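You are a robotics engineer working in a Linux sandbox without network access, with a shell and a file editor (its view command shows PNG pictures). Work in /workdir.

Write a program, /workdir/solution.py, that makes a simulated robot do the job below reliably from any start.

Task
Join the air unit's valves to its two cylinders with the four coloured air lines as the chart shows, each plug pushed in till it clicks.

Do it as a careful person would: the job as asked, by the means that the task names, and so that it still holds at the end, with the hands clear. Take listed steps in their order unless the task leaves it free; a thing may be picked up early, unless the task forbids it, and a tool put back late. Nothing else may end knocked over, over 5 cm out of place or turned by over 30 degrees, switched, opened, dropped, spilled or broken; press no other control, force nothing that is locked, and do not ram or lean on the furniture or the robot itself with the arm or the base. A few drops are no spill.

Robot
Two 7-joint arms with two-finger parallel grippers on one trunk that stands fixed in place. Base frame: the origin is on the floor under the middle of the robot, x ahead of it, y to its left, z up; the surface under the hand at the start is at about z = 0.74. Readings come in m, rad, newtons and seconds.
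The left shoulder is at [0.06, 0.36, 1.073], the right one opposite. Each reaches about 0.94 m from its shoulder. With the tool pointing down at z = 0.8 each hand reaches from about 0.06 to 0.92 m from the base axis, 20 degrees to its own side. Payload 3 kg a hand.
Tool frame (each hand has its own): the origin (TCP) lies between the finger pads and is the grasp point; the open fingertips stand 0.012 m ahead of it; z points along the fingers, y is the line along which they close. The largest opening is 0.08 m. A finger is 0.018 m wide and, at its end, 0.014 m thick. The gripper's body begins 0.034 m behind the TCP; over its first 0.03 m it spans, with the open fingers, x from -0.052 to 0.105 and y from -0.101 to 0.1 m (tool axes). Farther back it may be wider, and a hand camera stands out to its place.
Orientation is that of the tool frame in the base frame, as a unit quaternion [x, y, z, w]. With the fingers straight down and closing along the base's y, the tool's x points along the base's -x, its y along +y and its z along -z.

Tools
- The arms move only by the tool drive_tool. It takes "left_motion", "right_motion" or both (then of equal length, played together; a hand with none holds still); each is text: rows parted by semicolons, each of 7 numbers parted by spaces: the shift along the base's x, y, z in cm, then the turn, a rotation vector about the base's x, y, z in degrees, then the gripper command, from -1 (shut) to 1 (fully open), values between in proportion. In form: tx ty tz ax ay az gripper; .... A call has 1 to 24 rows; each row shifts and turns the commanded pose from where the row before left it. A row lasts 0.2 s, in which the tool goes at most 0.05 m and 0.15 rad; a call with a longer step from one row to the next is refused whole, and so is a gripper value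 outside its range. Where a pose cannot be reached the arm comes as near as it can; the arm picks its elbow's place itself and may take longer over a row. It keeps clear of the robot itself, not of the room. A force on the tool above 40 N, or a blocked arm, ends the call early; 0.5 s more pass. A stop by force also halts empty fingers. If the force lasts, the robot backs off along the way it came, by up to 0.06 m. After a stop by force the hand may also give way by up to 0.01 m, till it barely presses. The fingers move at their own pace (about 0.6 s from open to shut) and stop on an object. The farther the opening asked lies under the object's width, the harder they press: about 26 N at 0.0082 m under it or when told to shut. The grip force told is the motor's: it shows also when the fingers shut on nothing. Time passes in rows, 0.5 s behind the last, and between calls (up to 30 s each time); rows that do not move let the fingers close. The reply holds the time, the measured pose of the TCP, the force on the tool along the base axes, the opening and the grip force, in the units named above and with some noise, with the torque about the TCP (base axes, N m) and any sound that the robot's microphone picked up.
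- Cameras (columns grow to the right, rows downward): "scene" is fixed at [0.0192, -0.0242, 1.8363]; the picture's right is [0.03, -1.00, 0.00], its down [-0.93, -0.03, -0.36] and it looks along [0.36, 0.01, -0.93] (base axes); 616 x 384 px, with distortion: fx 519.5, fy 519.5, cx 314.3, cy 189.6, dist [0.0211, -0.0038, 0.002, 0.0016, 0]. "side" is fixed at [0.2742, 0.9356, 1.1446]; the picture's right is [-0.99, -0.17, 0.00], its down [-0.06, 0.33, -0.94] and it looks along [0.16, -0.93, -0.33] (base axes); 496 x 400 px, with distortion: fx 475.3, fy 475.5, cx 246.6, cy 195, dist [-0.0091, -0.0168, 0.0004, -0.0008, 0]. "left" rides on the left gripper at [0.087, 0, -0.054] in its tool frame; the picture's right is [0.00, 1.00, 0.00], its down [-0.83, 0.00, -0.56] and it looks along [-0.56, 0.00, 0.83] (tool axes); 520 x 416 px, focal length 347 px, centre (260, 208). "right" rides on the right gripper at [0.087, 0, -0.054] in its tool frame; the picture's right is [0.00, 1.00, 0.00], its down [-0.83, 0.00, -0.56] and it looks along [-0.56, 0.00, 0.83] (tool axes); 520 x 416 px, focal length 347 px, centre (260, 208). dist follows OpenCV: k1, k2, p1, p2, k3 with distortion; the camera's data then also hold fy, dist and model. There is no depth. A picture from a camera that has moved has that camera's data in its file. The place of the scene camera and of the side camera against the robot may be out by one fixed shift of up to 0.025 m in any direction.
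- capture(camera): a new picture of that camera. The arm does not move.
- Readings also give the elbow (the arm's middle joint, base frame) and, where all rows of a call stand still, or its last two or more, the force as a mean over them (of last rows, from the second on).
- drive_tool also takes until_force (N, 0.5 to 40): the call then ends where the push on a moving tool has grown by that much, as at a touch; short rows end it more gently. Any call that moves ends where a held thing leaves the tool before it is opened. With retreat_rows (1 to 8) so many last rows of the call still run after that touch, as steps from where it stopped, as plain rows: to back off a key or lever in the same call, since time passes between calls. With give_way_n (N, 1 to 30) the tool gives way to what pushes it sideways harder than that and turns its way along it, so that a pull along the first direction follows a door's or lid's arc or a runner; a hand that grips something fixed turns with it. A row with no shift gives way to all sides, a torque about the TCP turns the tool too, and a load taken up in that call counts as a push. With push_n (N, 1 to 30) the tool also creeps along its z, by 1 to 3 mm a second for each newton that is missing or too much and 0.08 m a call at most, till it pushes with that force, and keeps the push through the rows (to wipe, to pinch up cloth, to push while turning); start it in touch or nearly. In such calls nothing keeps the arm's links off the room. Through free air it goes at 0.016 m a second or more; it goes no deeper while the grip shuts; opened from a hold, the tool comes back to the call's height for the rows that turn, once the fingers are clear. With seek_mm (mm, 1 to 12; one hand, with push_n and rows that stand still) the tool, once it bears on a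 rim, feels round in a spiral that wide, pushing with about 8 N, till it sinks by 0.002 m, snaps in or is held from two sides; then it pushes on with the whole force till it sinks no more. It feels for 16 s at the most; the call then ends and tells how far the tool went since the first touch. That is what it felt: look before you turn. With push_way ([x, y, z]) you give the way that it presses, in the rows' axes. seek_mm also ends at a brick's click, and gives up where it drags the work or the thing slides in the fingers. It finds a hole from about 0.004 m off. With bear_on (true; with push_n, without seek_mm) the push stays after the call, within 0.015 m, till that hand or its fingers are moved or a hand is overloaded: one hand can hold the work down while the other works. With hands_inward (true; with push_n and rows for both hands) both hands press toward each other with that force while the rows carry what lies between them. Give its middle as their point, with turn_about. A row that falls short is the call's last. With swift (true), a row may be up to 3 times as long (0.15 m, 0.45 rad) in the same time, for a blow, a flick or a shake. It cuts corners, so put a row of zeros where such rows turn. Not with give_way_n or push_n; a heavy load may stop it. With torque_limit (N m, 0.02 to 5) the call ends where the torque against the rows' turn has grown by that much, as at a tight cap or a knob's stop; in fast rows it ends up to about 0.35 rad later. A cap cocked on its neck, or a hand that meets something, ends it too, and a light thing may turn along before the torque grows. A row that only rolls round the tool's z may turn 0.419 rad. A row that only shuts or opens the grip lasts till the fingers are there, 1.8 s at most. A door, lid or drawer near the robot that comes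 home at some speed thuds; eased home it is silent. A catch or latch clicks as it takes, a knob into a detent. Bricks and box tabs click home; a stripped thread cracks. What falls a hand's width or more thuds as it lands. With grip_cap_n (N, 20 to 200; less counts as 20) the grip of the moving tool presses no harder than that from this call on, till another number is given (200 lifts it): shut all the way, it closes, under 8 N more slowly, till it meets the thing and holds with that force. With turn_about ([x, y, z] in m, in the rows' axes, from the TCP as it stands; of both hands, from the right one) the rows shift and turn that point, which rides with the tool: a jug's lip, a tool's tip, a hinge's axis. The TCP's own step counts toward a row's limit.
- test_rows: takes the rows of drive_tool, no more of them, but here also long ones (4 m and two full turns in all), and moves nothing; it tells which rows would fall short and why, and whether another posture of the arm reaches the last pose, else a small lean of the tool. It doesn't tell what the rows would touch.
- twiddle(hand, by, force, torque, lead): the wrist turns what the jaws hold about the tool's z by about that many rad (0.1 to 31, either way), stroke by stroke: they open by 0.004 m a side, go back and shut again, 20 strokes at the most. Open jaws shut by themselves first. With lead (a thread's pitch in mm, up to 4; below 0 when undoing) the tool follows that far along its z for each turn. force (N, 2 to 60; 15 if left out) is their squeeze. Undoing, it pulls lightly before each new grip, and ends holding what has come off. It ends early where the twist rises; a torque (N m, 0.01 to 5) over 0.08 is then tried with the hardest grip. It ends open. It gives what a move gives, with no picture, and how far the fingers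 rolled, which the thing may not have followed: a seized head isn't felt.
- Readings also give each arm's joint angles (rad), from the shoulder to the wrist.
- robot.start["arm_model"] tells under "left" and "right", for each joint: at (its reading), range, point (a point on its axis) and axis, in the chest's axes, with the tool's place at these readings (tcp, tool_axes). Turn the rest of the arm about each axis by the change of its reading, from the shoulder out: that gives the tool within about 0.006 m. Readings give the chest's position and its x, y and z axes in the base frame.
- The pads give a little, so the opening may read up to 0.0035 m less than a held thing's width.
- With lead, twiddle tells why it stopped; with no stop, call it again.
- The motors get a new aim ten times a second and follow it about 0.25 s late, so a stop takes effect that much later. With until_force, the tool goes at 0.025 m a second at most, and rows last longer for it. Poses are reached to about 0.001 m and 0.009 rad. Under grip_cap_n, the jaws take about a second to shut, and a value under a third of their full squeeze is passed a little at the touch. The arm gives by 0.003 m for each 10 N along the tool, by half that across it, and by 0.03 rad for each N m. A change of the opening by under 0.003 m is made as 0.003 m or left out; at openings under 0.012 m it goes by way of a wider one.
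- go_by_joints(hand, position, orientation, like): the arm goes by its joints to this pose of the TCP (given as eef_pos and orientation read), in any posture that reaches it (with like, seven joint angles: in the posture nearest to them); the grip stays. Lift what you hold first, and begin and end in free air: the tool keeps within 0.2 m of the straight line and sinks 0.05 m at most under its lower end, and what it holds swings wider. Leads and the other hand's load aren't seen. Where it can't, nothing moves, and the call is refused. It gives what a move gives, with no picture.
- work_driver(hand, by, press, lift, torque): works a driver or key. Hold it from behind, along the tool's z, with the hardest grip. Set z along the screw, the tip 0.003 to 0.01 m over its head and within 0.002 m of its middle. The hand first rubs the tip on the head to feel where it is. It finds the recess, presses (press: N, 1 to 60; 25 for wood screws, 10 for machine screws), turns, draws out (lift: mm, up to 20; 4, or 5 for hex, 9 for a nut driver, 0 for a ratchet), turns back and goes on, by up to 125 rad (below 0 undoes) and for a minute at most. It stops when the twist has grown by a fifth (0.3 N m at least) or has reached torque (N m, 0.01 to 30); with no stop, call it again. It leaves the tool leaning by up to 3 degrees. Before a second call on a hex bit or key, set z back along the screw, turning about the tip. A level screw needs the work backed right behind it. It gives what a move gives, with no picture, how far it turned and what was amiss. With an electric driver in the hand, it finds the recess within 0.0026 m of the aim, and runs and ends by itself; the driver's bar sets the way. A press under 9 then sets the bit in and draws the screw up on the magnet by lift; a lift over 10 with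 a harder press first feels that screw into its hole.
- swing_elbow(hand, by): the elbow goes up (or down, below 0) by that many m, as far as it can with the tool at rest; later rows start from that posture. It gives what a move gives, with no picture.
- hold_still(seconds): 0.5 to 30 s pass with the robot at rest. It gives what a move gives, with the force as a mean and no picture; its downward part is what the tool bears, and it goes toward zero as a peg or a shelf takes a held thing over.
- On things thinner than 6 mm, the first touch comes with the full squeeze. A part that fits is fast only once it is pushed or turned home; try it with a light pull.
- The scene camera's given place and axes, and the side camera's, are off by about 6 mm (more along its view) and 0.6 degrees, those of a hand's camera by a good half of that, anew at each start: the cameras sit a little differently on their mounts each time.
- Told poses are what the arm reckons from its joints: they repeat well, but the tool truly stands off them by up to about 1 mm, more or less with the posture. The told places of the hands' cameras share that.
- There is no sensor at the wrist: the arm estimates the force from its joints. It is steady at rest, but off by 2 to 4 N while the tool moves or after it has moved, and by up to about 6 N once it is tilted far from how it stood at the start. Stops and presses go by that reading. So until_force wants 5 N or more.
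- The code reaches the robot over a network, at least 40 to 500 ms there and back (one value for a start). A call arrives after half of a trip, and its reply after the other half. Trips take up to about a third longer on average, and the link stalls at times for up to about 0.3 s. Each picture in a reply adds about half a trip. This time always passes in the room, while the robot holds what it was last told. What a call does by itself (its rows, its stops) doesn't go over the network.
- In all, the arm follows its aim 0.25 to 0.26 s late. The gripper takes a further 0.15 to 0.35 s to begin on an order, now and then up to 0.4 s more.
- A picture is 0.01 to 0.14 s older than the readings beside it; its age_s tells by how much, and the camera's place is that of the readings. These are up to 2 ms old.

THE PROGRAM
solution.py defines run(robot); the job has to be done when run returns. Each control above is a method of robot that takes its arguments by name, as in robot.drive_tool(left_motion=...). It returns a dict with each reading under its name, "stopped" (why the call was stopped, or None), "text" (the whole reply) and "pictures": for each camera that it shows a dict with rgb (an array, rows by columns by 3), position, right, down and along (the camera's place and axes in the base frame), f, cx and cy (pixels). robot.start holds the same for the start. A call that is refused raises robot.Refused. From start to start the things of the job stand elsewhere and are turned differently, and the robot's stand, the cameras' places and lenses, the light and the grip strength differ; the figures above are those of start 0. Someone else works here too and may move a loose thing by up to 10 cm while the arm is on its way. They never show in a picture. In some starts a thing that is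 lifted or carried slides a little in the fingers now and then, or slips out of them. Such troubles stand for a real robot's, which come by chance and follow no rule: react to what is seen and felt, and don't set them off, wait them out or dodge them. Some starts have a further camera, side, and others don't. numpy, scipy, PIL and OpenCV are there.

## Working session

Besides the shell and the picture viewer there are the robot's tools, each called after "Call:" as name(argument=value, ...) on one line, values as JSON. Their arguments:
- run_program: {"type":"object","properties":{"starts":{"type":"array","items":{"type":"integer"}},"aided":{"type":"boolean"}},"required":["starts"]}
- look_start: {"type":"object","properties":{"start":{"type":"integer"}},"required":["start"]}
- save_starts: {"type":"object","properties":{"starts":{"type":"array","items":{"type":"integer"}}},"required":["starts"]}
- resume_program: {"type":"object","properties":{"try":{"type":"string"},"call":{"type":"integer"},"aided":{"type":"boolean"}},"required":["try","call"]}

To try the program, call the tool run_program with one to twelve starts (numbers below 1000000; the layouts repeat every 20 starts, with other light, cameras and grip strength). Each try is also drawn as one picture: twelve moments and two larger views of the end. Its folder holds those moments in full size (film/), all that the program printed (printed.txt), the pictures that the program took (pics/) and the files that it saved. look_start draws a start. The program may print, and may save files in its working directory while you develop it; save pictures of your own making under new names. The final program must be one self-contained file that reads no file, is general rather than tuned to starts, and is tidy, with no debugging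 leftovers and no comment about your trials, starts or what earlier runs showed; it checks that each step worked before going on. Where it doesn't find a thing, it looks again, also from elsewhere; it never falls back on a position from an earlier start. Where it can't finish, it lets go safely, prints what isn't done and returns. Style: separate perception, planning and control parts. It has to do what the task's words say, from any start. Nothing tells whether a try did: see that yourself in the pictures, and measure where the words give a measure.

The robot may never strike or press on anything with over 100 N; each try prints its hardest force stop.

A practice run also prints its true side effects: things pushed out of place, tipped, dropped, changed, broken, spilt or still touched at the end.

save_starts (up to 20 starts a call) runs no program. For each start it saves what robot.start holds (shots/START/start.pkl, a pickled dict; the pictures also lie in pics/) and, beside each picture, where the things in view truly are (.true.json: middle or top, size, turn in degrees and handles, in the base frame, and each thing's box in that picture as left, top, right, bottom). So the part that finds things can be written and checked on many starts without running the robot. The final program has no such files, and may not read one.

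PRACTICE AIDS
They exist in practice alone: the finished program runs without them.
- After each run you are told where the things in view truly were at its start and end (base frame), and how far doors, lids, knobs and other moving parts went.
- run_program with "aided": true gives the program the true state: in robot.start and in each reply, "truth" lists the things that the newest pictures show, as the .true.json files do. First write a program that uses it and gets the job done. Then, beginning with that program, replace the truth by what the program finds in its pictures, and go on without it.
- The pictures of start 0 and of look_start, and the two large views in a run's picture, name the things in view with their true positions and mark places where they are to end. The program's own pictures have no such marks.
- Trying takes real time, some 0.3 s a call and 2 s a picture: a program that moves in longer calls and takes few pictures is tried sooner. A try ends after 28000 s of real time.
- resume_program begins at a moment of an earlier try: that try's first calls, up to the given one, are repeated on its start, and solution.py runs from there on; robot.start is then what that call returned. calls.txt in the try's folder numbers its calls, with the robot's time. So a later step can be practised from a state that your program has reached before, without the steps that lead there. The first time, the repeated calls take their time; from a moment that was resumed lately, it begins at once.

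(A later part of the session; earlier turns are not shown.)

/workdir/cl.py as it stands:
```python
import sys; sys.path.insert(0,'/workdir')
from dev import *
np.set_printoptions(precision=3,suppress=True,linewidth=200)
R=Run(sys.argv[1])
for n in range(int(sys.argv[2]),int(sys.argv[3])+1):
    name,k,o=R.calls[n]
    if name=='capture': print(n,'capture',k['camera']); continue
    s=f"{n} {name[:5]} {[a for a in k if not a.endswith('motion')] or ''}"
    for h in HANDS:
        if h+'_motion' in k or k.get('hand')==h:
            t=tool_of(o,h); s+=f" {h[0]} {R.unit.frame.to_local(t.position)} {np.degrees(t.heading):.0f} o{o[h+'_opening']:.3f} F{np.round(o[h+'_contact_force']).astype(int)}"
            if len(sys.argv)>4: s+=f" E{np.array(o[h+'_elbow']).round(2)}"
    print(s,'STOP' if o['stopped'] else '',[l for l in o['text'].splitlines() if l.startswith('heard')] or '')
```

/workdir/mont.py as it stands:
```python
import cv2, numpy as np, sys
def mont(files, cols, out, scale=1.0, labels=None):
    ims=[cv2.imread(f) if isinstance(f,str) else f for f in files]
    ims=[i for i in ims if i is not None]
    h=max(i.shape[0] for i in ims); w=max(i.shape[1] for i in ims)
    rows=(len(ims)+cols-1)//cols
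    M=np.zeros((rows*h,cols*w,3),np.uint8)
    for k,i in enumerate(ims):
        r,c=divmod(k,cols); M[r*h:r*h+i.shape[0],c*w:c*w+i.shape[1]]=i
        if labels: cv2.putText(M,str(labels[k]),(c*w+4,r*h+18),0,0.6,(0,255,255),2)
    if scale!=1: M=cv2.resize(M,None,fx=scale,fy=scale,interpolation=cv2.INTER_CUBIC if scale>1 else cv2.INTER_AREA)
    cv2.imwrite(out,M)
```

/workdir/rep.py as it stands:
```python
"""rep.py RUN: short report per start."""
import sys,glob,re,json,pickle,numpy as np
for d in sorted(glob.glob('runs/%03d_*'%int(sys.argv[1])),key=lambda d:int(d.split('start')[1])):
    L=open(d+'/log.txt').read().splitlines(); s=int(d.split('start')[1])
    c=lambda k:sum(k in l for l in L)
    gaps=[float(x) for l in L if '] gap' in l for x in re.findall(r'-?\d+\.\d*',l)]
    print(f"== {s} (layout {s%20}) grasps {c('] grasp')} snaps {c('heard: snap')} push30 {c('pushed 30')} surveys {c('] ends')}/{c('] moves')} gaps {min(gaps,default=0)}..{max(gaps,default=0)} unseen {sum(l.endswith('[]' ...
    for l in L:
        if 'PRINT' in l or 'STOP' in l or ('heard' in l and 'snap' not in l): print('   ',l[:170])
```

```bash
cd /workdir && cp v/final_d.py solution.py && python3 rep.py 55 && cut -c1-230 runs/055_start718/log.txt | grep -v "\] gap\|heard: snap\|\] down\|\] touch\|\] pushed\|\] spot" | sed -n 1,150p
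```

```text
== 706 (layout 6) grasps 10 snaps 8 push30 0 surveys 10/10 gaps -0.7..1.6 unseen 0
    [70]     STOP stopped in row 9 (right hand): the held thing left the tool; the commanded pose is now the measured one
    [70] PRINT Setback: the right hand ended 0.120 m short (stopped in row 9 (right hand): the held thing left the tool; the commanded pose is now the measured one)
    [218] PRINT Setback: the red plug has slid between the fingers
    [261] PRINT All four lines are joined as the chart shows.
== 713 (layout 13) grasps 8 snaps 8 push30 0 surveys 13/13 gaps -0.3..1.6 unseen 2
    [220] PRINT Setback: the fingers are 0.0000 m apart, which is not a tube's width
    [245] PRINT Setback: the fingers are 0.0000 m apart, which is not a tube's width
    [268] PRINT Setback: the fingers are 0.0000 m apart, which is not a tube's width
    [328] PRINT All four lines are joined as the chart shows.
== 716 (layout 16) grasps 11 snaps 8 push30 0 surveys 11/11 gaps -0.4..0.7 unseen 1
    [78] PRINT Setback: the yellow plug has slid between the fingers
    [161] PRINT Setback: the blue plug has slid between the fingers
    [257] PRINT Setback: the left hand ended 0.033 m short (no stop was told)
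    [292] PRINT All four lines are joined as the chart shows.
== 718 (layout 18) grasps 18 snaps 8 push30 1 surveys 43/37 gaps 0.2..1.8 unseen 1
    [268]     STOP stopped in row 1 (right hand): the force on the tool passed its limit at 40 N (the readings are from after the stop); the commanded pose is now the measure
    [346] PRINT Setback: from close by, the red plug is not where it can be taken
    [356] PRINT Setback: from close by, the red plug is not where it can be taken
    [367] PRINT Setback: from close by, the red plug is not where it can be taken
    [426]     STOP stopped in row 2 (left hand): the held thing left the tool; the commanded pose is now the measured one
    [426] PRINT Setback: the left hand ended 0.056 m short (stopped in row 2 (left hand): the held thing left the tool; the commanded pose is now the measured one)
    [450] PRINT Setback: from close by, the red plug is not where it can be taken
    [468] PRINT Setback: from close by, the red plug is not where it can be taken
    [491]     STOP stopped in row 3 (left hand): the force on the tool passed its limit at 40 N (the readings are from after the stop); the commanded pose is now the measured
    [511]     STOP stopped in row 8 (right hand): the held thing left the tool; the commanded pose is now the measured one
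    [511] PRINT Setback: the right hand ended 0.032 m short (stopped in row 8 (right hand): the held thing left the tool; the commanded pose is now the measured one)
    [561] PRINT Setback: the red plug has slid between the fingers
    [610]     STOP stopped in row 1 (right hand): the force on the tool passed its limit at 40 N (the readings are from after the stop); the commanded pose is now the measure
    [610] PRINT Setback: the fingers are 0.0129 m apart, which is not a tube's width
    [804] PRINT All four lines are joined as the chart shows.
== 745 (layout 5) grasps 8 snaps 8 push30 0 surveys 9/9 gaps -1.2..2.2 unseen 2
    [243] PRINT All four lines are joined as the chart shows.
== 752 (layout 12) grasps 8 snaps 8 push30 0 surveys 8/8 gaps 0.1..1.4 unseen 1
    [222] PRINT All four lines are joined as the chart shows.
[8] unit [ 0.4448 -0.0614  0.736 ] -> [ 0.4435 -0.0603  0.7383] -0.01 [0, 1, 2, 3, 4, 5, 6, 7]
[11] chart [ 0.317 -0.034  0.   ] 8 {'red': (3, 0), 'yellow': (4, 7), 'green': (5, 6), 'blue': (2, 1)}
[14] ends {'red': [(0.16, 0.286, 13), (0.17, 0.243, 13)], 'yellow': [(0.082, 0.326, -26), (0.103, 0.365, -27)], 'green': [(0.062, -0.401, -20), (0.076, -0.36, -20)], 'blue': [(0.131, -0.318, -14), (0.141, -0.275, -13)]}
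[14] moves [('green', 'right', False, 5, 3.8), ('blue', 'right', False, 2, 4.1), ('green', 'right', False, 5, 4.3), ('green', 'right', False, 6, 4.5)]
[16] grasp green moved [3.  2.9] pitch 0 skew 0 lean 6 open 0.026 cost 0.0 clear 0.0373 room 0.0081 cover 0.0
[27] held (array([-0.2,  0. , -0.4]), 0.0)
[41] ends {'red': [(0.16, 0.285, 12), (0.17, 0.242, 12)], 'yellow': [(0.082, 0.325, -27), (0.103, 0.364, -27)], 'green': [(-0.094, -0.163, -40)], 'blue': [(0.131, -0.318, -14), (0.141, -0.275, -13)]}
[41] moves [('green', 'right', False, 6, 0.6), ('green', 'left', False, 6, 1.1), ('blue', 'right', False, 2, 4.1), ('blue', 'right', False, 2, 4.5)]
[43] grasp green moved [1.  1.7] pitch 0 skew 0 lean 6 open 0.026 cost 0.0 clear 0.0095 room 0.2523 cover 0.0
[49] held (array([0.3, 0. , 0.5]), 0.0)
[64] ends {'red': [(0.16, 0.285, 12), (0.17, 0.242, 12)], 'yellow': [(0.082, 0.325, -27), (0.102, 0.365, -27)], 'blue': [(0.132, -0.318, -13), (0.142, -0.275, -14)]}
[64] moves [('blue', 'right', False, 2, 4.1), ('blue', 'right', False, 2, 4.5), ('blue', 'right', False, 2, 5.0), ('blue', 'right', False, 1, 5.1)]
[66] grasp blue moved [1.2 3.3] pitch 0 skew 0 lean 6 open 0.026 cost 0.0 clear 0.0252 room 0.0081 cover 0.0
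[77] held (array([0.5, 0. , 0. ]), 4.0)
[93] ends {'red': [(0.16, 0.285, 13), (0.17, 0.242, 12)], 'yellow': [(0.082, 0.325, -27), (0.103, 0.364, -28)], 'blue': [(-0.153, 0.167, 60)]}
[93] moves [('blue', 'right', False, 1, 0.9), ('blue', 'left', False, 1, 2.4), ('yellow', 'left', False, 4, 6.9), ('yellow', 'left', False, 4, 7.3)]
[96] grasp blue moved [ 1.7 -0.3] pitch 0 skew 0 lean 6 open 0.026 cost 0.0 clear 0.0488 room inf cover 0.0
[102] held (array([ 0. ,  0. , -0.1]), 0.5)
[117] ends {'red': [(0.16, 0.285, 12), (0.17, 0.242, 12)], 'yellow': [(0.082, 0.325, -25), (0.102, 0.364, -28)]}
[117] moves [('red', 'left', False, 0, 4.6), ('red', 'right', False, 0, 5.0), ('red', 'left', False, 0, 5.0), ('red', 'left', False, 3, 5.2)]
[119] grasp red moved [3.3 1.8] pitch 0 skew 0 lean 6 open 0.026 cost 0.0 clear 0.016 room 0.0083 cover 0.0
[130] held (array([ 0. , -0. ,  0.1]), 0.0)
[144] ends {'red': [(-0.142, 0.085, -49)], 'yellow': [(0.083, 0.317, -30), (0.107, 0.366, -26)]}
[144] moves [('red', 'right', 3, 2.0), ('red', 'right', 3, 2.3), ('red', 'right', 3, 2.3), ('red', 'right', 3, 2.5)]
[154] pinch red [-0.165  0.165  0.013] 86 [-0.195  0.074  0.016] 117 rest 0.076 opening 0.0028
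[166] ends {'red': [(-0.138, 0.07, -40)], 'yellow': [(0.084, 0.316, -31), (0.106, 0.366, -27)]}
[166] moves [('red', 'left', 3, 3.0), ('red', 'left', 4, 3.2), ('red', 'left', 4, 3.2), ('red', 'left', 5, 3.3)]
[175] pinch red [-0.177  0.143  0.013] -80 [-0.165  0.224  0.016] -63 rest 0.076 opening 0.0032
[186] ends {'red': [(-0.119, 0.102, -32)], 'yellow': [(0.083, 0.317, -31), (0.106, 0.366, -28)]}
[186] moves [('red', 'left', 4, 3.9), ('red', 'left', 3, 3.4), ('yellow', 'left', False, 4, 4.4), ('red', 'right', 4, 4.1)]
[195] pinch red [-0.172  0.189  0.013] -84 [-0.177  0.094  0.016] -79 rest 0.108 opening 0.0028
[206] ends {'red': [(-0.106, 0.061, -24)], 'yellow': [(0.083, 0.317, -30), (0.106, 0.366, -27)]}
[206] moves [('yellow', 'left', False, 4, 4.4), ('yellow', 'left', False, 4, 4.8), ('yellow', 'left', False, 4, 5.3), ('red', 'right', 4, 5.2)]
[208] grasp yellow moved [3.7 1.9] pitch 0 skew 0 lean 6 open 0.026 cost 0.0 clear 0.0437 room 0.0185 cover 0.0
[220] held (array([ 0. ,  0. , -0.1]), 0.5)
[235] ends {'red': [(-0.106, 0.061, -25)], 'yellow': [(-0.108, -0.176, -55)]}
[235] moves [('yellow', 'right', False, 7, 1.8), ('yellow', 'left', False, 7, 1.9), ('red', 'right', 4, 5.2), ('red', 'right', 4, 5.3)]
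[237] grasp yellow moved [0.9 1.5] pitch 0 skew 24 lean 6 open 0.035 cost 0.47 clear 0.0068 room inf cover 0.0
[243] held (array([-0.1,  0. ,  0. ]), -0.5)
[258] ends {'red': [(-0.106, 0.061, -25)]}
[258] moves [('red', 'right', 4, 5.2), ('red', 'right', 4, 5.3), ('red', 'left', 5, 5.0), ('red', 'right', 4, 5.4)]
[268]     STOP stopped in row 1 (right hand): the force on the tool passed its limit at 40 N (the readings are from after the stop); the commanded pose is now the measured one
[268] pinch red [-0.172  0.162  0.013] 100 [-0.139  0.246  0.016] 96 rest 0.118 opening 0.0028
[280] ends {'red': [(-0.113, 0.12, -31)]}
[280] moves [('red', 'left', 2, 5.1), ('red', 'right', 2, 5.3), ('red', 'left', 3, 5.0), ('red', 'left', 3, 5.1)]
[289] pinch red [-0.157  0.176  0.013] -72 [-0.165  0.057  0.016] -56 rest 0.062 opening 0.0028
[301] ends {'red': [(-0.099, 0.052, -17)]}
[301] moves [('red', 'left', 5, 6.6), ('red', 'right', 5, 7.1), ('red', 'left', 5, 6.7), ('red', 'left', 5, 6.8)]
[310] pinch red [-0.169  0.156  0.013] -81 [-0.13   0.246  0.016] -90 rest 0.136 opening 0.0028
[321] ends {'red': [(-0.107, 0.114, -29)]}
[321] moves [('red', 'right', 3, 6.9), ('red', 'right', 2, 7.5), ('red', 'right', 3, 7.1), ('red', 'right', 3, 7.1)]
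[331] pinch red [-0.159  0.18   0.013] 108 [-0.165  0.074  0.016] 117 rest 0.076 opening 0.0028
[343] ends {'red': [(-0.092, 0.056, -22)]}
[343] moves [('red', 'right', False, 3, 8.9), ('red', 'left', False, 3, 9.0), ('red', 'left', 4, 9.1), ('red', 'left', 5, 9.2)]
[346] not taken 0 {'red': 0}
[346] PRINT Setback: from close by, the red plug is not where it can be taken
[354] ends {'red': [(-0.091, 0.057, -21)]}
[354] moves [('red', 'left', False, 3, 9.4), ('red', 'left', 4, 9.1), ('red', 'left', 5, 9.2), ('red', 'right', False, 3, 9.3)]
[356] not taken 0 {'red': 0}
[356] PRINT Setback: from close by, the red plug is not where it can be taken
[364] ends {'red': [(-0.092, 0.056, -21)]}
[364] moves [('red', 'right', False, 3, 9.4), ('red', 'left', 4, 9.1), ('red', 'left', 5, 9.2), ('red', 'left', 5, 9.3)]
[367] not taken 0 {'red': 0}
[367] PRINT Setback: from close by, the red plug is not where it can be taken
[375] ends {'red': [(-0.092, 0.057, -22)]}
[375] moves [('red', 'left', 4, 9.1), ('red', 'left', 5, 9.2), ('red', 'left', 5, 9.3), ('red', 'left', False, 3, 9.5)]
[384] pinch red [-0.166  0.167  0.013] -88 [-0.16   0.246  0.016] -90 rest 0.132 opening 0.0028
[396] ends {'red': [(-0.113, 0.116, -31)]}
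[396] moves [('red', 'right', 2, 8.5), ('red', 'left', False, 3, 7.8), ('red', 'left', 3, 8.2), ('red', 'left', 3, 8.3)]
[406] pinch red [-0.158  0.172  0.013] 108 [-0.165  0.057  0.016] 124 rest 0.062 opening 0.0028
[419] ends {'red': [(-0.096, 0.051, -17)]}
[419] moves [('red', 'left', False, 3, 8.7), ('red', 'right', 5, 10.3), ('red', 'left', 5, 9.8), ('red', 'right', 5, 10.4)]
[421] grasp red moved [3.  1.8] pitch 0 skew 24 lean 6 open 0.035 cost 1.18 clear 0.0144 room inf cover 0.093
[426]     STOP stopped in row 2 (left hand): the held thing left the tool; the commanded pose is now the measured one
[426] PRINT Setback: the left hand ended 0.056 m short (stopped in row 2 (left hand): the held thing left the tool; the commanded pose is now the measured one)
[441] ends {'red': []}
[444] ends {'red': []}
[447] ends {'red': [(-0.089, 0.049, -22)]}
[447] moves [('red', 'right', False, 3, 8.0), ('red', 'left', False, 3, 8.1), ('red', 'left', 5, 10.9), ('red', 'right', 3, 9.9)]
[450] not taken 0 {'red': 0}
[450] PRINT Setback: from close by, the red plug is not where it can be taken
[459] ends {'red': []}
[462] ends {'red': []}
[465] ends {'red': [(-0.09, 0.049, -22)]}
[465] moves [('red', 'left', False, 3, 8.0), ('red', 'left', 5, 10.9), ('red', 'right', 3, 10.0), ('red', 'left', 4, 10.7)]
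[468] not taken 0 {'red': 0}
[468] PRINT Setback: from close by, the red plug is not where it can be taken
[477] ends {'red': []}
[480] ends {'red': []}
[483] ends {'red': [(-0.089, 0.049, -22)]}
[483] moves [('red', 'left', 5, 10.9), ('red', 'right', 3, 10.0), ('red', 'right', False, 3, 7.5), ('red', 'left', False, 3, 7.6)]
[491]     STOP stopped in row 3 (left hand): the force on the tool passed its limit at 40 N (the readings are from after the stop); the commanded pose is now the measured one
[492] pinch red [-0.166  0.175  0.013] -102 [-0.16   0.246  0.016] -90 rest 0.146 opening 0.0024
[503] ends {'red': [(-0.11, 0.103, -41)]}
[503] moves [('red', 'right', False, 3, 4.9), ('red', 'right', 4, 10.6), ('red', 'left', False, 3, 5.0), ('red', 'right', 2, 11.0)]
[506] grasp red moved [ 1.5 -0.8] pitch 0 skew 0 lean 6 open 0.021 cost 1.83 clear 0.006 room inf cover 0.025
[511]     STOP stopped in row 8 (right hand): the held thing left the tool; the commanded pose is now the measured one
[511] PRINT Setback: the right hand ended 0.032 m short (stopped in row 8 (right hand): the held thing left the tool; the commanded pose is now the measured one)
[526] ends {'red': [(-0.079, 0.036, -31)]}
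[526] moves [('red', 'left', 3, 13.4), ('red', 'left', False, 3, 8.6), ('red', 'right', 2, 15.0), ('red', 'right', 2, 15.2)]
[535] pinch red [-0.142  0.127  0.014] -64 [-0.18   0.094  0.016] -77 rest 0.104 opening 0.0028
[546] ends {'red': [(-0.114, 0.038, -41)]}
[546] moves [('red', 'left', False, 3, 4.8), ('red', 'right', False, None, 13.6), ('red', 'right', False, 3, 4.6), ('red', 'left', False, None, 13.6)]
[548] grasp red moved [3.5 2.5] pitch 0 skew 36 lean 6 open 0.042 cost 1.53 clear 0.0221 room inf cover 0.032
[554] held (array([-2.4,  0. , -4.2]), 0.0)
[561] held (array([-0.2,  0. , -2.5]), 10.5)
[561] PRINT Setback: the red plug has slid between the fingers
[579] ends {'red': [(-0.169, 0.013, -47)]}
[579] moves [('red', 'right', True, None, 9.6), ('red', 'right', 1, 10.0), ('red', 'right', 1, 10.1), ('red', 'right', False, None, 10.7)]
[582] grasp red moved [0.4 0. ] pitch 0 skew -180 lean 6 open 0.026 cost 0.0 clear 0.0347 room inf cover 0.0
[600] ends {'red': [(-0.16, 0.067, -40)]}
[600] moves [('red', 'right', 1, 10.1), ('red', 'right', True, None, 9.7), ('red', 'right', False, None, 10.4), ('red', 'left', False, None, 9.7)]
[610]     STOP stopped in row 1 (right hand): the force on the tool passed its limit at 40 N (the readings are from after the stop); the commanded pose is now the measured one
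[610] pinch red [-0.184  0.101  0.013] 90 [-0.182  0.092  0.016] 130 rest 0.034 opening 0.0129
[610] PRINT Setback: the fingers are 0.0129 m apart, which is not a tube's width
[625] ends {'red': [(-0.121, 0.093, -8)]}
[625] moves [('red', 'left', 1, 10.7), ('red', 'left', 1, 10.8), ('red', 'left', 1, 10.8), ('red', 'left', 1, 10.8)]
[634] pinch red [-0.16   0.11   0.013] -58 [-0.152  0.152  0.016] -50 rest 0.034 opening 0.0028
[644] ends {'red': [(-0.118, 0.128, -12)]}
[644] moves [('red', 'right', 1, 11.8), ('red', 'right', 1, 11.8), ('red', 'right', 2, 12.0), ('red', 'right', 2, 12.0)]
[654] pinch red [-0.157  0.147  0.013] 118 [-0.182  0.092  0.016] 130 rest 0.034 opening 0.0028
[665] ends {'red': [(-0.144, 0.069, -20)]}
[665] moves [('red', 'right', False, None, 9.7), ('red', 'left', False, None, 9.7), ('red', 'left', True, None, 10.0), ('red', 'right', False, 3, 0.8)]
[668] grasp red moved [2.8 0.2] pitch 0 skew 0 lean 6 open 0.026 cost 0.0 clear 0.0481 room inf cover 0.0
[684] ends {'red': [(-0.159, 0.07, -26)]}
[684] moves [('red', 'left', False, None, 9.7), ('red', 'left', True, None, 9.7), ('red', 'right', False, None, 9.7), ('red', 'right', True, None, 9.7)]
[686] grasp red moved [2.9 1. ] pitch 0 skew 0 lean 6 open 0.026 cost 0.0 clear 0.0562 room inf cover 0.0
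[702] ends {'red': [(-0.16, 0.071, -27)]}
[702] moves [('red', 'left', True, None, 9.7), ('red', 'right', False, None, 9.7), ('red', 'right', True, None, 9.7), ('red', 'right', False, 3, 0.8)]
[705] grasp red moved [1.8 0.8] pitch 0 skew -180 lean 6 open 0.026 cost 0.0 clear 0.0165 room inf cover 0.0
[721] ends {'red': [(-0.16, 0.071, -28)]}
[721] moves [('red', 'right', False, None, 9.7), ('red', 'right', True, None, 9.7), ('red', 'right', False, 3, 0.8), ('red', 'left', False, None, 9.7)]
[724] grasp red moved [ 3.1 -0.5] pitch 0 skew 0 lean 6 open 0.026 cost 0.0 clear 0.0519 room inf cover 0.0
[741] ends {'red': [(-0.16, 0.071, -29)]}
[741] moves [('red', 'right', True, None, 9.7), ('red', 'right', False, 3, 0.8), ('red', 'left', False, None, 9.7), ('red', 'left', True, None, 9.7)]
[745] grasp red moved [ 1.7 -0.6] pitch 0 skew -180 lean 6 open 0.026 cost 0.0 clear 0.0206 room inf cover 0.0
[761] ends {'red': [(-0.161, 0.071, -29)]}
[761] moves [('red', 'left', False, None, 9.7), ('red', 'left', True, None, 9.7), ('red', 'right', False, 3, 0.8), ('red', 'left', False, 3, 0.9)]
[763] grasp red moved [2.8 1. ] pitch 0 skew 0 lean 6 open 0.026 cost 0.0 clear 0.0503 room inf cover 0.0
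[778] ends {'red': [(-0.157, 0.073, -31)]}
[778] moves [('red', 'right', False, 3, 0.8), ('red', 'left', True, None, 9.7), ('red', 'left', False, 3, 0.9), ('red', 'right', False, None, 9.7)]
[781] grasp red moved [ 3.2 -0.2] pitch 0 skew 0 lean 6 open 0.026 cost 0.0 clear 0.0444 room inf cover 0.0
[787] held (array([0.4, 0. , 0.2]), 2.5)
[804] PRINT All four lines are joined as the chart shows.
```

```bash
cd /workdir && for r in 718 713; do grep -B1 -h "\] pinch" runs/055_start$r/log.txt | grep -v "^--" | cut -c1-150; grep -h "\] unit" runs/055_start$r/log.txt; done; python3 cl.py 055_start718 265 269;  python3 cl.py 055_start718 489 493; python3 cl.py 055_start718 607 611; grep -h "\] ends\|\] moves\|\] spot" runs/055_start713/log.txt | tail -17 | cut -c1-200; cat pm.py; grep -h "\] unit" runs/05[15]*/log.txt runs/04[78]*/log.txt | sed 's/.*-> \[//; s/\].*//' | awk '{print $3}' | sort | tr '\n' ' '
```

```text
[153] down False [-0.2  0.6 -0.2]
[154] pinch red [-0.165  0.165  0.013] 86 [-0.195  0.074  0.016] 117 rest 0.076 opening 0.0028
[174] down False [0.2 0.2 0.5]
[175] pinch red [-0.177  0.143  0.013] -80 [-0.165  0.224  0.016] -63 rest 0.076 opening 0.0032
[194] down False [-0.1  0.1  0.2]
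[195] pinch red [-0.172  0.189  0.013] -84 [-0.177  0.094  0.016] -79 rest 0.108 opening 0.0028
[268]     STOP stopped in row 1 (right hand): the force on the tool passed its limit at 40 N (the readings are from after the stop); the commanded pos
[268] pinch red [-0.172  0.162  0.013] 100 [-0.139  0.246  0.016] 96 rest 0.118 opening 0.0028
[288] down False [ 0.5 -0.5  0.4]
[289] pinch red [-0.157  0.176  0.013] -72 [-0.165  0.057  0.016] -56 rest 0.062 opening 0.0028
[309] down False [0.1 0.2 0.4]
[310] pinch red [-0.169  0.156  0.013] -81 [-0.13   0.246  0.016] -90 rest 0.136 opening 0.0028
[330] down False [0.3 0.1 0.7]
[331] pinch red [-0.159  0.18   0.013] 108 [-0.165  0.074  0.016] 117 rest 0.076 opening 0.0028
[383] down False [0.1 0.2 0.7]
[384] pinch red [-0.166  0.167  0.013] -88 [-0.16   0.246  0.016] -90 rest 0.132 opening 0.0028
[405] down False [0.1 0.2 0.5]
[406] pinch red [-0.158  0.172  0.013] 108 [-0.165  0.057  0.016] 124 rest 0.062 opening 0.0028
[491] down True [-0.1  0.1  0.5]
[492] pinch red [-0.166  0.175  0.013] -102 [-0.16   0.246  0.016] -90 rest 0.146 opening 0.0024
[534] down False [-0.1  0.3  0.3]
[535] pinch red [-0.142  0.127  0.014] -64 [-0.18   0.094  0.016] -77 rest 0.104 opening 0.0028
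[610]     STOP stopped in row 1 (right hand): the force on the tool passed its limit at 40 N (the readings are from after the stop); the commanded pos
[610] pinch red [-0.184  0.101  0.013] 90 [-0.182  0.092  0.016] 130 rest 0.034 opening 0.0129
[633] down False [0.3 0.1 0.7]
[634] pinch red [-0.16   0.11   0.013] -58 [-0.152  0.152  0.016] -50 rest 0.034 opening 0.0028
[653] down False [ 0.2 -0.1  0.3]
[654] pinch red [-0.157  0.147  0.013] 118 [-0.182  0.092  0.016] 130 rest 0.034 opening 0.0028
[8] unit [ 0.4448 -0.0614  0.736 ] -> [ 0.4435 -0.0603  0.7383] -0.01 [0, 1, 2, 3, 4, 5, 6, 7]
[199] down True [0.  0.2 0. ]
[200] pinch yellow [-0.159 -0.041  0.013] -38 [-0.135 -0.111  0.016] -63 rest 0.076 opening 0.0023
[219] down True [-0.1  0.4  3.9]
[220] pinch yellow [-0.156 -0.054  0.013] 68 [-0.1   -0.089  0.016] 90 rest 0.174 opening 0.0
[244] down True [0.8 0.1 3.9]
[245] pinch yellow [-0.125 -0.114  0.013] -22 [-0.15  -0.091  0.016] -77 rest 0.104 opening 0.0
[267] down True [-0.2  0.7  3.7]
[268] pinch yellow [-0.132 -0.108  0.013] 149 [-0.106 -0.089  0.016] 94 rest 0.122 opening 0.0
[291] down False [ 0.3 -0.2  0.6]
[292] pinch yellow [-0.085 -0.153  0.013] -8 [-0.161 -0.142  0.016] -20 rest 0.048 opening 0.0026
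[8] unit [ 0.4958 -0.1112  0.736 ] -> [ 0.4932 -0.1103  0.7389] 0.15 [0, 1, 2, 3, 4, 5, 6, 7]
265 drive  r [-0.172  0.162  0.038] 100 o0.020 F[-1  3 -1]  
266 drive ['until_force'] r [-0.172  0.162  0.018] 100 o0.020 F[-1  4 -1]  
267 drive ['until_force'] r [-0.172  0.162  0.013] 100 o0.020 F[-2  2  2]  
268 drive  r [-0.172  0.162  0.014] 100 o0.003 F[-1  4 -1] STOP 
269 drive ['until_force'] r [-0.139  0.247  0.036] 96 o0.003 F[-1  0  0]  
489 drive  l [-0.166  0.175  0.038] -102 o0.020 F[-2  1  2]  
490 drive ['until_force'] l [-0.166  0.175  0.017] -102 o0.020 F[-2  2  1]  
491 drive ['until_force'] l [-0.166  0.175  0.013] -102 o0.020 F[-2  2  1] STOP 
492 drive  l [-0.166  0.175  0.013] -102 o0.002 F[-2  2  1]  
493 drive ['until_force'] l [-0.16   0.245  0.021] -90 o0.002 F[-1  2 -1]  
607 drive  r [-0.185  0.101  0.038] 90 o0.020 F[-3  3  0]  
608 drive ['until_force'] r [-0.184  0.101  0.017] 90 o0.020 F[-2  2  1]  
609 drive ['until_force'] r [-0.184  0.1    0.013] 90 o0.020 F[-3 -4 22]  
610 drive  r [-0.184  0.1    0.014] 90 o0.013 F[0 3 0] STOP 
611 drive  r [-0.184  0.1    0.013] 90 o0.024 F[0 3 0]  
[191] ends {'yellow': [(-0.08, -0.084, -24)]}
[191] moves [('yellow', 'right', 3, 1.7), ('yellow', 'right', 3, 1.7), ('yellow', 'right', 3, 1.9), ('yellow', 'right', 3, 2.0)]
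[195] spot yellow [-0.16  -0.042  0.002] [-0.159 -0.041  0.002]
[211] ends {'yellow': [(-0.043, -0.182, -51)]}
[211] moves [('yellow', 'right', 6, 7.6), ('yellow', 'right', 6, 7.9), ('yellow', 'left', 3, 8.4), ('yellow', 'left', 4, 8.4)]
[215] spot yellow [-0.156 -0.054  0.002] [-0.156 -0.054  0.001]
[235] ends {'yellow': [(-0.043, -0.191, -50)]}
[235] moves [('yellow', 'left', 3, 9.1), ('yellow', 'left', 3, 9.8), ('yellow', 'left', 4, 10.3), ('yellow', 'left', 4, 10.3)]
[240] spot yellow [-0.126 -0.115  0.002] [-0.125 -0.114  0.002]
[259] ends {'yellow': [(-0.044, -0.191, -51)]}
[259] moves [('yellow', 'right', 4, 9.2), ('yellow', 'left', 4, 9.8), ('yellow', 'left', 3, 9.4), ('yellow', 'right', 4, 9.7)]
[263] spot yellow [-0.134 -0.112  0.002] [-0.132 -0.108  0.002]
[282] ends {'yellow': [(-0.045, -0.195, -48)]}
[282] moves [('yellow', 'left', 2, 10.7), ('yellow', 'right', 2, 10.0), ('yellow', 'right', 5, 10.1), ('yellow', 'left', 3, 11.0)]
[287] spot yellow [-0.086 -0.154  0.002] [-0.085 -0.153  0.001]
[304] ends {'yellow': [(-0.119, -0.182, -60)]}
[304] moves [('yellow', 'right', False, 7, 1.3), ('yellow', 'left', False, 7, 2.0), ('yellow', 'right', True, None, 9.9), ('yellow', 'right', False, None, 10.1)]
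import sys; sys.path.insert(0,'/workdir')
from dev import *
from mont import mont
R=Run(sys.argv[1]); ns=[int(a) for a in sys.argv[2].split(',')]
ims=[];L=[]
for n in ns:
    while R.calls[n][0]!='capture': n-=1
    ims.append(R.picture(n)['file']); L.append(f'{n} {R.hand(n)}')
mont(ims,int(sys.argv[3]) if len(sys.argv)>3 else 3,'/workdir/v/m.png',float(sys.argv[4]) if len(sys.argv)>4 else 1.0,L)
0.7383 0.7386 0.7387 0.7389 0.7389 0.739 0.739 0.7395 0.7395 0.7395 0.7397 0.7397 0.7397 0.7397 0.7398 0.74 0.7406 0.7407 
```

```bash
cd /workdir && python3 pm.py 055_start718 346,356,421,450,439,440,506,606 4 1 2>&1 | tail -3; sed -n '/^class PlugPicture/,/^def plug_in_port/p' src/1_see.py
```

```text
class PlugPicture:
    """The piece of a view around a plug, against which drawings of that plug are compared."""
    ZOOM = 3
    TUBE = ((-0.023, TUBE_RADIUS), (PLUG_TAIL, TUBE_RADIUS))
    PARTS = [(plug_part_points(part), (part[0][0] + part[-1][0]) / 2, coloured)
             for part, coloured in ((TUBE, 1), (PLUG_SLEEVE, 0), (PLUG_BODY, 1), (PLUG_NUT, 0))]

    def __init__(self, view, plug):
        self.view = view
        self.scale = min(1.0, 1600 / view.pixels_per_metre(plug.centre))
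        self.size = int(0.064 * view.pixels_per_metre(plug.centre) * self.scale)
        self.corner = view.project(plug.centre) - self.size / 2 / self.scale
        pixels = self.corner + np.dstack(np.meshgrid(np.arange(self.size), np.arange(self.size))) / self.scale
        self.tint = sample(view.tint(plug.colour), pixels)
        self.clear = sample(view.clear, pixels)

    def drawing(self, plug):
        """How much of each pixel the plug's coloured parts would cover."""
        frame = plug_frame(plug)
        camera_along = frame.to_local(self.view.position)[0]
        canvas = np.zeros((self.size * self.ZOOM,) * 2, np.uint8)
        for points, _, coloured in sorted(self.PARTS, key=lambda part: -abs(part[1] - camera_along)):
            pixels = ((self.view.project(frame.to_base(points)) - self.corner) * self.scale + 0.5) * self.ZOOM - 0.5
            hull = cv2.convexHull(np.rint(np.clip(pixels, -1e4, 1e4) * 16).astype(np.int32))
            cv2.fillConvexPoly(canvas, hull, 255 * coloured, cv2.LINE_AA, 4)
        return cv2.resize(canvas, (self.size,) * 2, interpolation=cv2.INTER_AREA).astype(np.float32) / 255

    def likeness(self, plug):
        """Overlap of drawing and picture near the plug: 1 where they are the same, 0 where they don't meet."""
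        drawn = self.drawing(plug)
        near = np.minimum(4 * cv2.blur(drawn, (self.size // 14 * 2 + 1,) * 2), 1) * self.clear
        return (np.minimum(drawn, self.tint) * near).sum() / ((np.maximum(drawn, self.tint) * near).sum() + 1)


def fit_plug(plug, picture, freedoms=((0.002, 0, 0, 0), (0, 0.002, 0, 0), (0, 0, 0, 0.2))):
    """The plug moved to where it best matches the picture, and its likeness there.

    Each freedom is a typical step: the shift of the centre, then the change of heading.
    """
    freedoms = np.array(freedoms)

    def moved(amounts):
        change = amounts @ freedoms
        return replace(plug, centre=plug.centre + change[:3], heading=wrapped(plug.heading + change[3]))

    def unlikeness(amounts):
        return -picture.likeness(moved(amounts))

    amounts = np.zeros(len(freedoms))
    for size in (1.0, -0.4):
        simplex = amounts + size * np.vstack([np.zeros(len(freedoms)), np.eye(len(freedoms))])
        fit = minimize(unlikeness, amounts, method="Nelder-Mead",
                       options={"initial_simplex": simplex, "xatol": 0.05, "fatol": 1e-3})
        amounts = fit.x
    return moved(amounts), -fit.fun


def tail_evidence(view, plug):
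    """How clearly a black sleeve and then a thin tube follow behind the plug's body, from 0 to 1."""
    frame = plug_frame(plug)
    sleeve = view.project(frame.to_base(grid(np.linspace(-0.017, -0.011, 7), [-0.001, 0, 0.001], [0.001])))
    body = view.project(frame.to_base(grid([-0.005, 0, 0.005], [-0.002, 0.002], [0.004])))
    value = np.ascontiguousarray(view.hsv[..., 2])
    dark = ramp(np.percentile(sample(value, sleeve), 15) / max(np.median(sample(value, body)), 0.05), 0.9, 0.6)
    behind = view.project(frame.to_base(grid(np.linspace(-0.036, -0.02, 5), np.linspace(-0.01, 0.01, 21), [0.0])))
    tube = ramp(sample(view.tint(plug.colour), behind).reshape(5, -1).max(1), 0.1, 0.5).mean()
    return (dark + tube) / 2


def hidden_by_chart(view, chart, point):
    outline = view.project(chart.frame.to_base(CHART_SHEET)).astype(np.float32)
    behind = (chart.frame.to_local(point) - CHART_SHEET[0])[0] > 0
    return behind and cv2.pointPolygonTest(outline, tuple(map(float, view.project(point))), False) >= 0


def find_plugs(view, colour, height, chart):
    """The plugs of that colour whose axes lie at about that height, the likeliest first."""
    depth = cv2.distanceTransform((view.tint(colour) * view.clear > 0.5).astype(np.uint8), cv2.DIST_L2, 5)
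    depth = cv2.GaussianBlur(depth, (0, 0), 1.0)
    found = []
    for pixel in blobs((depth == maximum_filter(depth, 7)) & (depth > 2.0))[0]:
        centre = view.at_height(pixel, height)
        radius = sample(depth, pixel[None])[0] / view.pixels_per_metre(centre)
        if not 0.004 < radius < 0.011 or np.linalg.norm(centre - view.position) > 0.8:
            continue
        if hidden_by_chart(view, chart, centre) or any(np.linalg.norm(centre - p.centre) < 0.009 for _, p in found):
            continue
        guesses = [Plug(colour, centre, heading) for heading in np.linspace(-np.pi, np.pi, 24, endpoint=False)]
        picture = PlugPicture(view, guesses[0])
        guess = max(guesses, key=lambda g: picture.likeness(g) + 0.15 * tail_evidence(view, g))
        if picture.likeness(guess) < 0.45:
            continue
        fits = [fit_plug(g, picture) for g in (guess, replace(guess, heading=guess.heading + np.pi))]
        plug, likeness = max(fits, key=lambda fit: fit[1] + 0.3 * tail_evidence(view, fit[0]))
        evidence = tail_evidence(view, plug)
        whole = view.shows(plug.centre + np.outer([-0.02, 0.012], plug.axis)).all()
        if whole and likeness > 0.65 and evidence > 0.6:
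            found.append((likeness + 0.3 * evidence, plug))
    return [plug for _, plug in sorted(found, key=lambda item: -item[0])]


def refine_pitch(view, plug):
    """A lying plug in a close view, tipped onto its nut if its tube holds the tail up."""
    picture, fits = PlugPicture(view, plug), []
    for pitch in np.radians([-8, -14, -20]):
        centre = view.at_height(view.project(plug.centre), plug.centre[2] - PLUG_SHOULDER * np.sin(pitch))
        fits.append(fit_plug(replace(plug, centre=centre, pitch=pitch), picture))
    tipped, likeness = max(fits, key=lambda fit: fit[1])
    return tipped if likeness > picture.likeness(plug) + 0.01 else plug


def find_held_plug(view, expected):
    """The plug between the fingers, as it has slid or tipped along the pads; None if it isn't there.

    It is placed by the edges where tube, sleeve, body and nut meet along its top; the last may lie below
    the picture. A slide along the line of sight hardly shows, so only the slide across it is sought.
    """
    forward, side = direction(expected.heading), direction(expected.heading + np.pi / 2)
    across = np.cross(side, expected.centre - view.position)
    shifts, pitches = grid(np.arange(-0.007, 0.0071, 0.0001), np.radians(np.arange(-20, 32, 0.5))).T
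    centres = expected.centre + np.outer(shifts, across / np.linalg.norm(across))
    axes = np.outer(np.cos(pitches), forward) + np.outer(np.sin(pitches), UP)
    strength = cv2.blur(view.colour_strength(expected.colour), (5, 1))
    steps, faintest = [], 0.04
    for along, radius, sign in ((PLUG_TAIL + 0.001, TUBE_RADIUS, -1), (*PLUG_SLEEVE[-1], 1), (*PLUG_BODY[-1], -1)):
        pixels = view.project(centres + along * axes + radius * np.cross(axes, side))
        steps.append(sum(sign * weight * (sample(strength, pixels + [0, rows]) - sample(strength, pixels - [0, rows]))
                         for rows, weight in ((1.0, 1.0), (2.5, 0.3))))
    steps = np.maximum(steps, 0)
    steps[-1, pixels[:, 1] > len(strength) - 3] = faintest
    best = np.argmax(np.sqrt(steps).sum(0) - pitches ** 2)
    return replace(expected, centre=centres[best], pitch=pitches[best]) if steps[:, best].min() >= faintest else None


def plug_in_port(unit, port, colour, gap=0.0):
```

View /workdir/v/m.png

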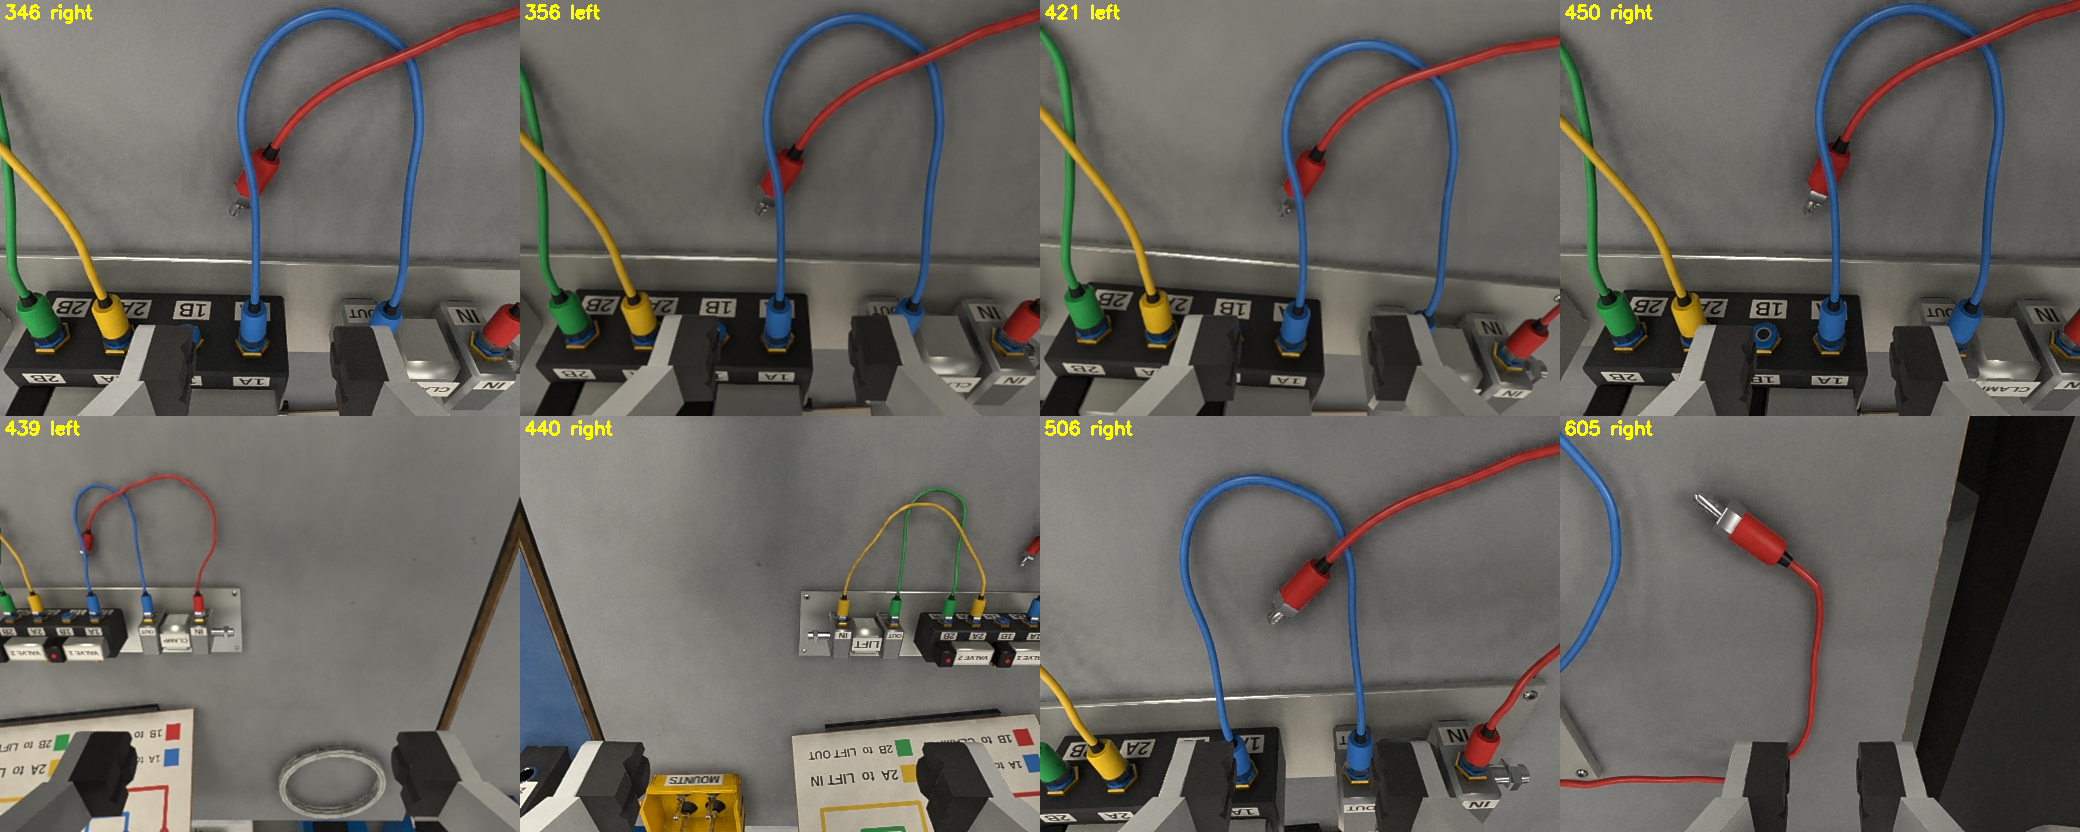

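```bash
cd /workdir && python3 pm.py 055_start713 189,215,240,263 4 1 && cp v/m.png v/b.png && python3 pm.py 055_start718 346,356,421,450,439,440,506,606 4 1; python3 cl.py 055_start713 216 222; python3 cl.py 055_start716 250 262 E
```

```text
216 drive  r [-0.156 -0.054  0.073] 68 o0.021 F[ 0 -2  0]  
217 drive  r [-0.155 -0.055  0.038] 68 o0.021 F[ 1 -3  0]  
218 drive ['until_force'] r [-0.156 -0.054  0.017] 68 o0.021 F[ 1 -1  2]  
219 drive ['until_force'] r [-0.156 -0.054  0.017] 68 o0.021 F[ 1 -2  3] STOP 
220 drive  r [-0.156 -0.054  0.017] 68 o0.000 F[ 1 -2  3]  
221 drive  r [-0.156 -0.054  0.017] 68 o0.024 F[-3  0  4]  
222 drive ['until_force'] r [-0.156 -0.054  0.09 ] 68 o0.024 F[-1 -1  0]  
250 drive  l [-0.01   0.019  0.15 ] -0 o0.080 F[0 0 0] E[0.16 0.28 1.37]  
251 capture left
252 drive  l [-0.141  0.28   0.389] 0 o0.080 F[ 0 -2  1] E[-0.1   0.5   1.32] r [-0.14 -0.28  0.39] -0 o0.080 F[ 0 -1  0] E[-0.03 -0.46  1.37]  
253 capture left
254 capture right
255 drive  l [-0.148  0.202  0.106] 77 o0.040 F[0 0 0] E[0.09 0.39 1.4 ] r [-0.12 -0.52  0.37] -0 o0.080 F[ 0  0 -1] E[-0.11 -0.48  1.32]  
256 capture left
257 drive  l [-0.148  0.202  0.073] 77 o0.026 F[ 1 -1  0] E[0.14 0.35 1.39]  
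258 drive  r [-0.12 -0.52  0.37] 0 o0.080 F[ 0  0 -1] E[-0.11 -0.48  1.32]  
259 drive  l [-0.12   0.52   0.369] -0 o0.026 F[-1  0  0] E[-0.1   0.56  1.28]  
260 drive  l [-0.01   0.151  0.191] -0 o0.026 F[ 0 -2  1] E[0.14 0.43 1.38] r [-0.01 -0.15  0.19] -0 o0.080 F[-1 -1 -1] E[ 0.15 -0.28  1.38]  
261 capture left
262 capture right
```

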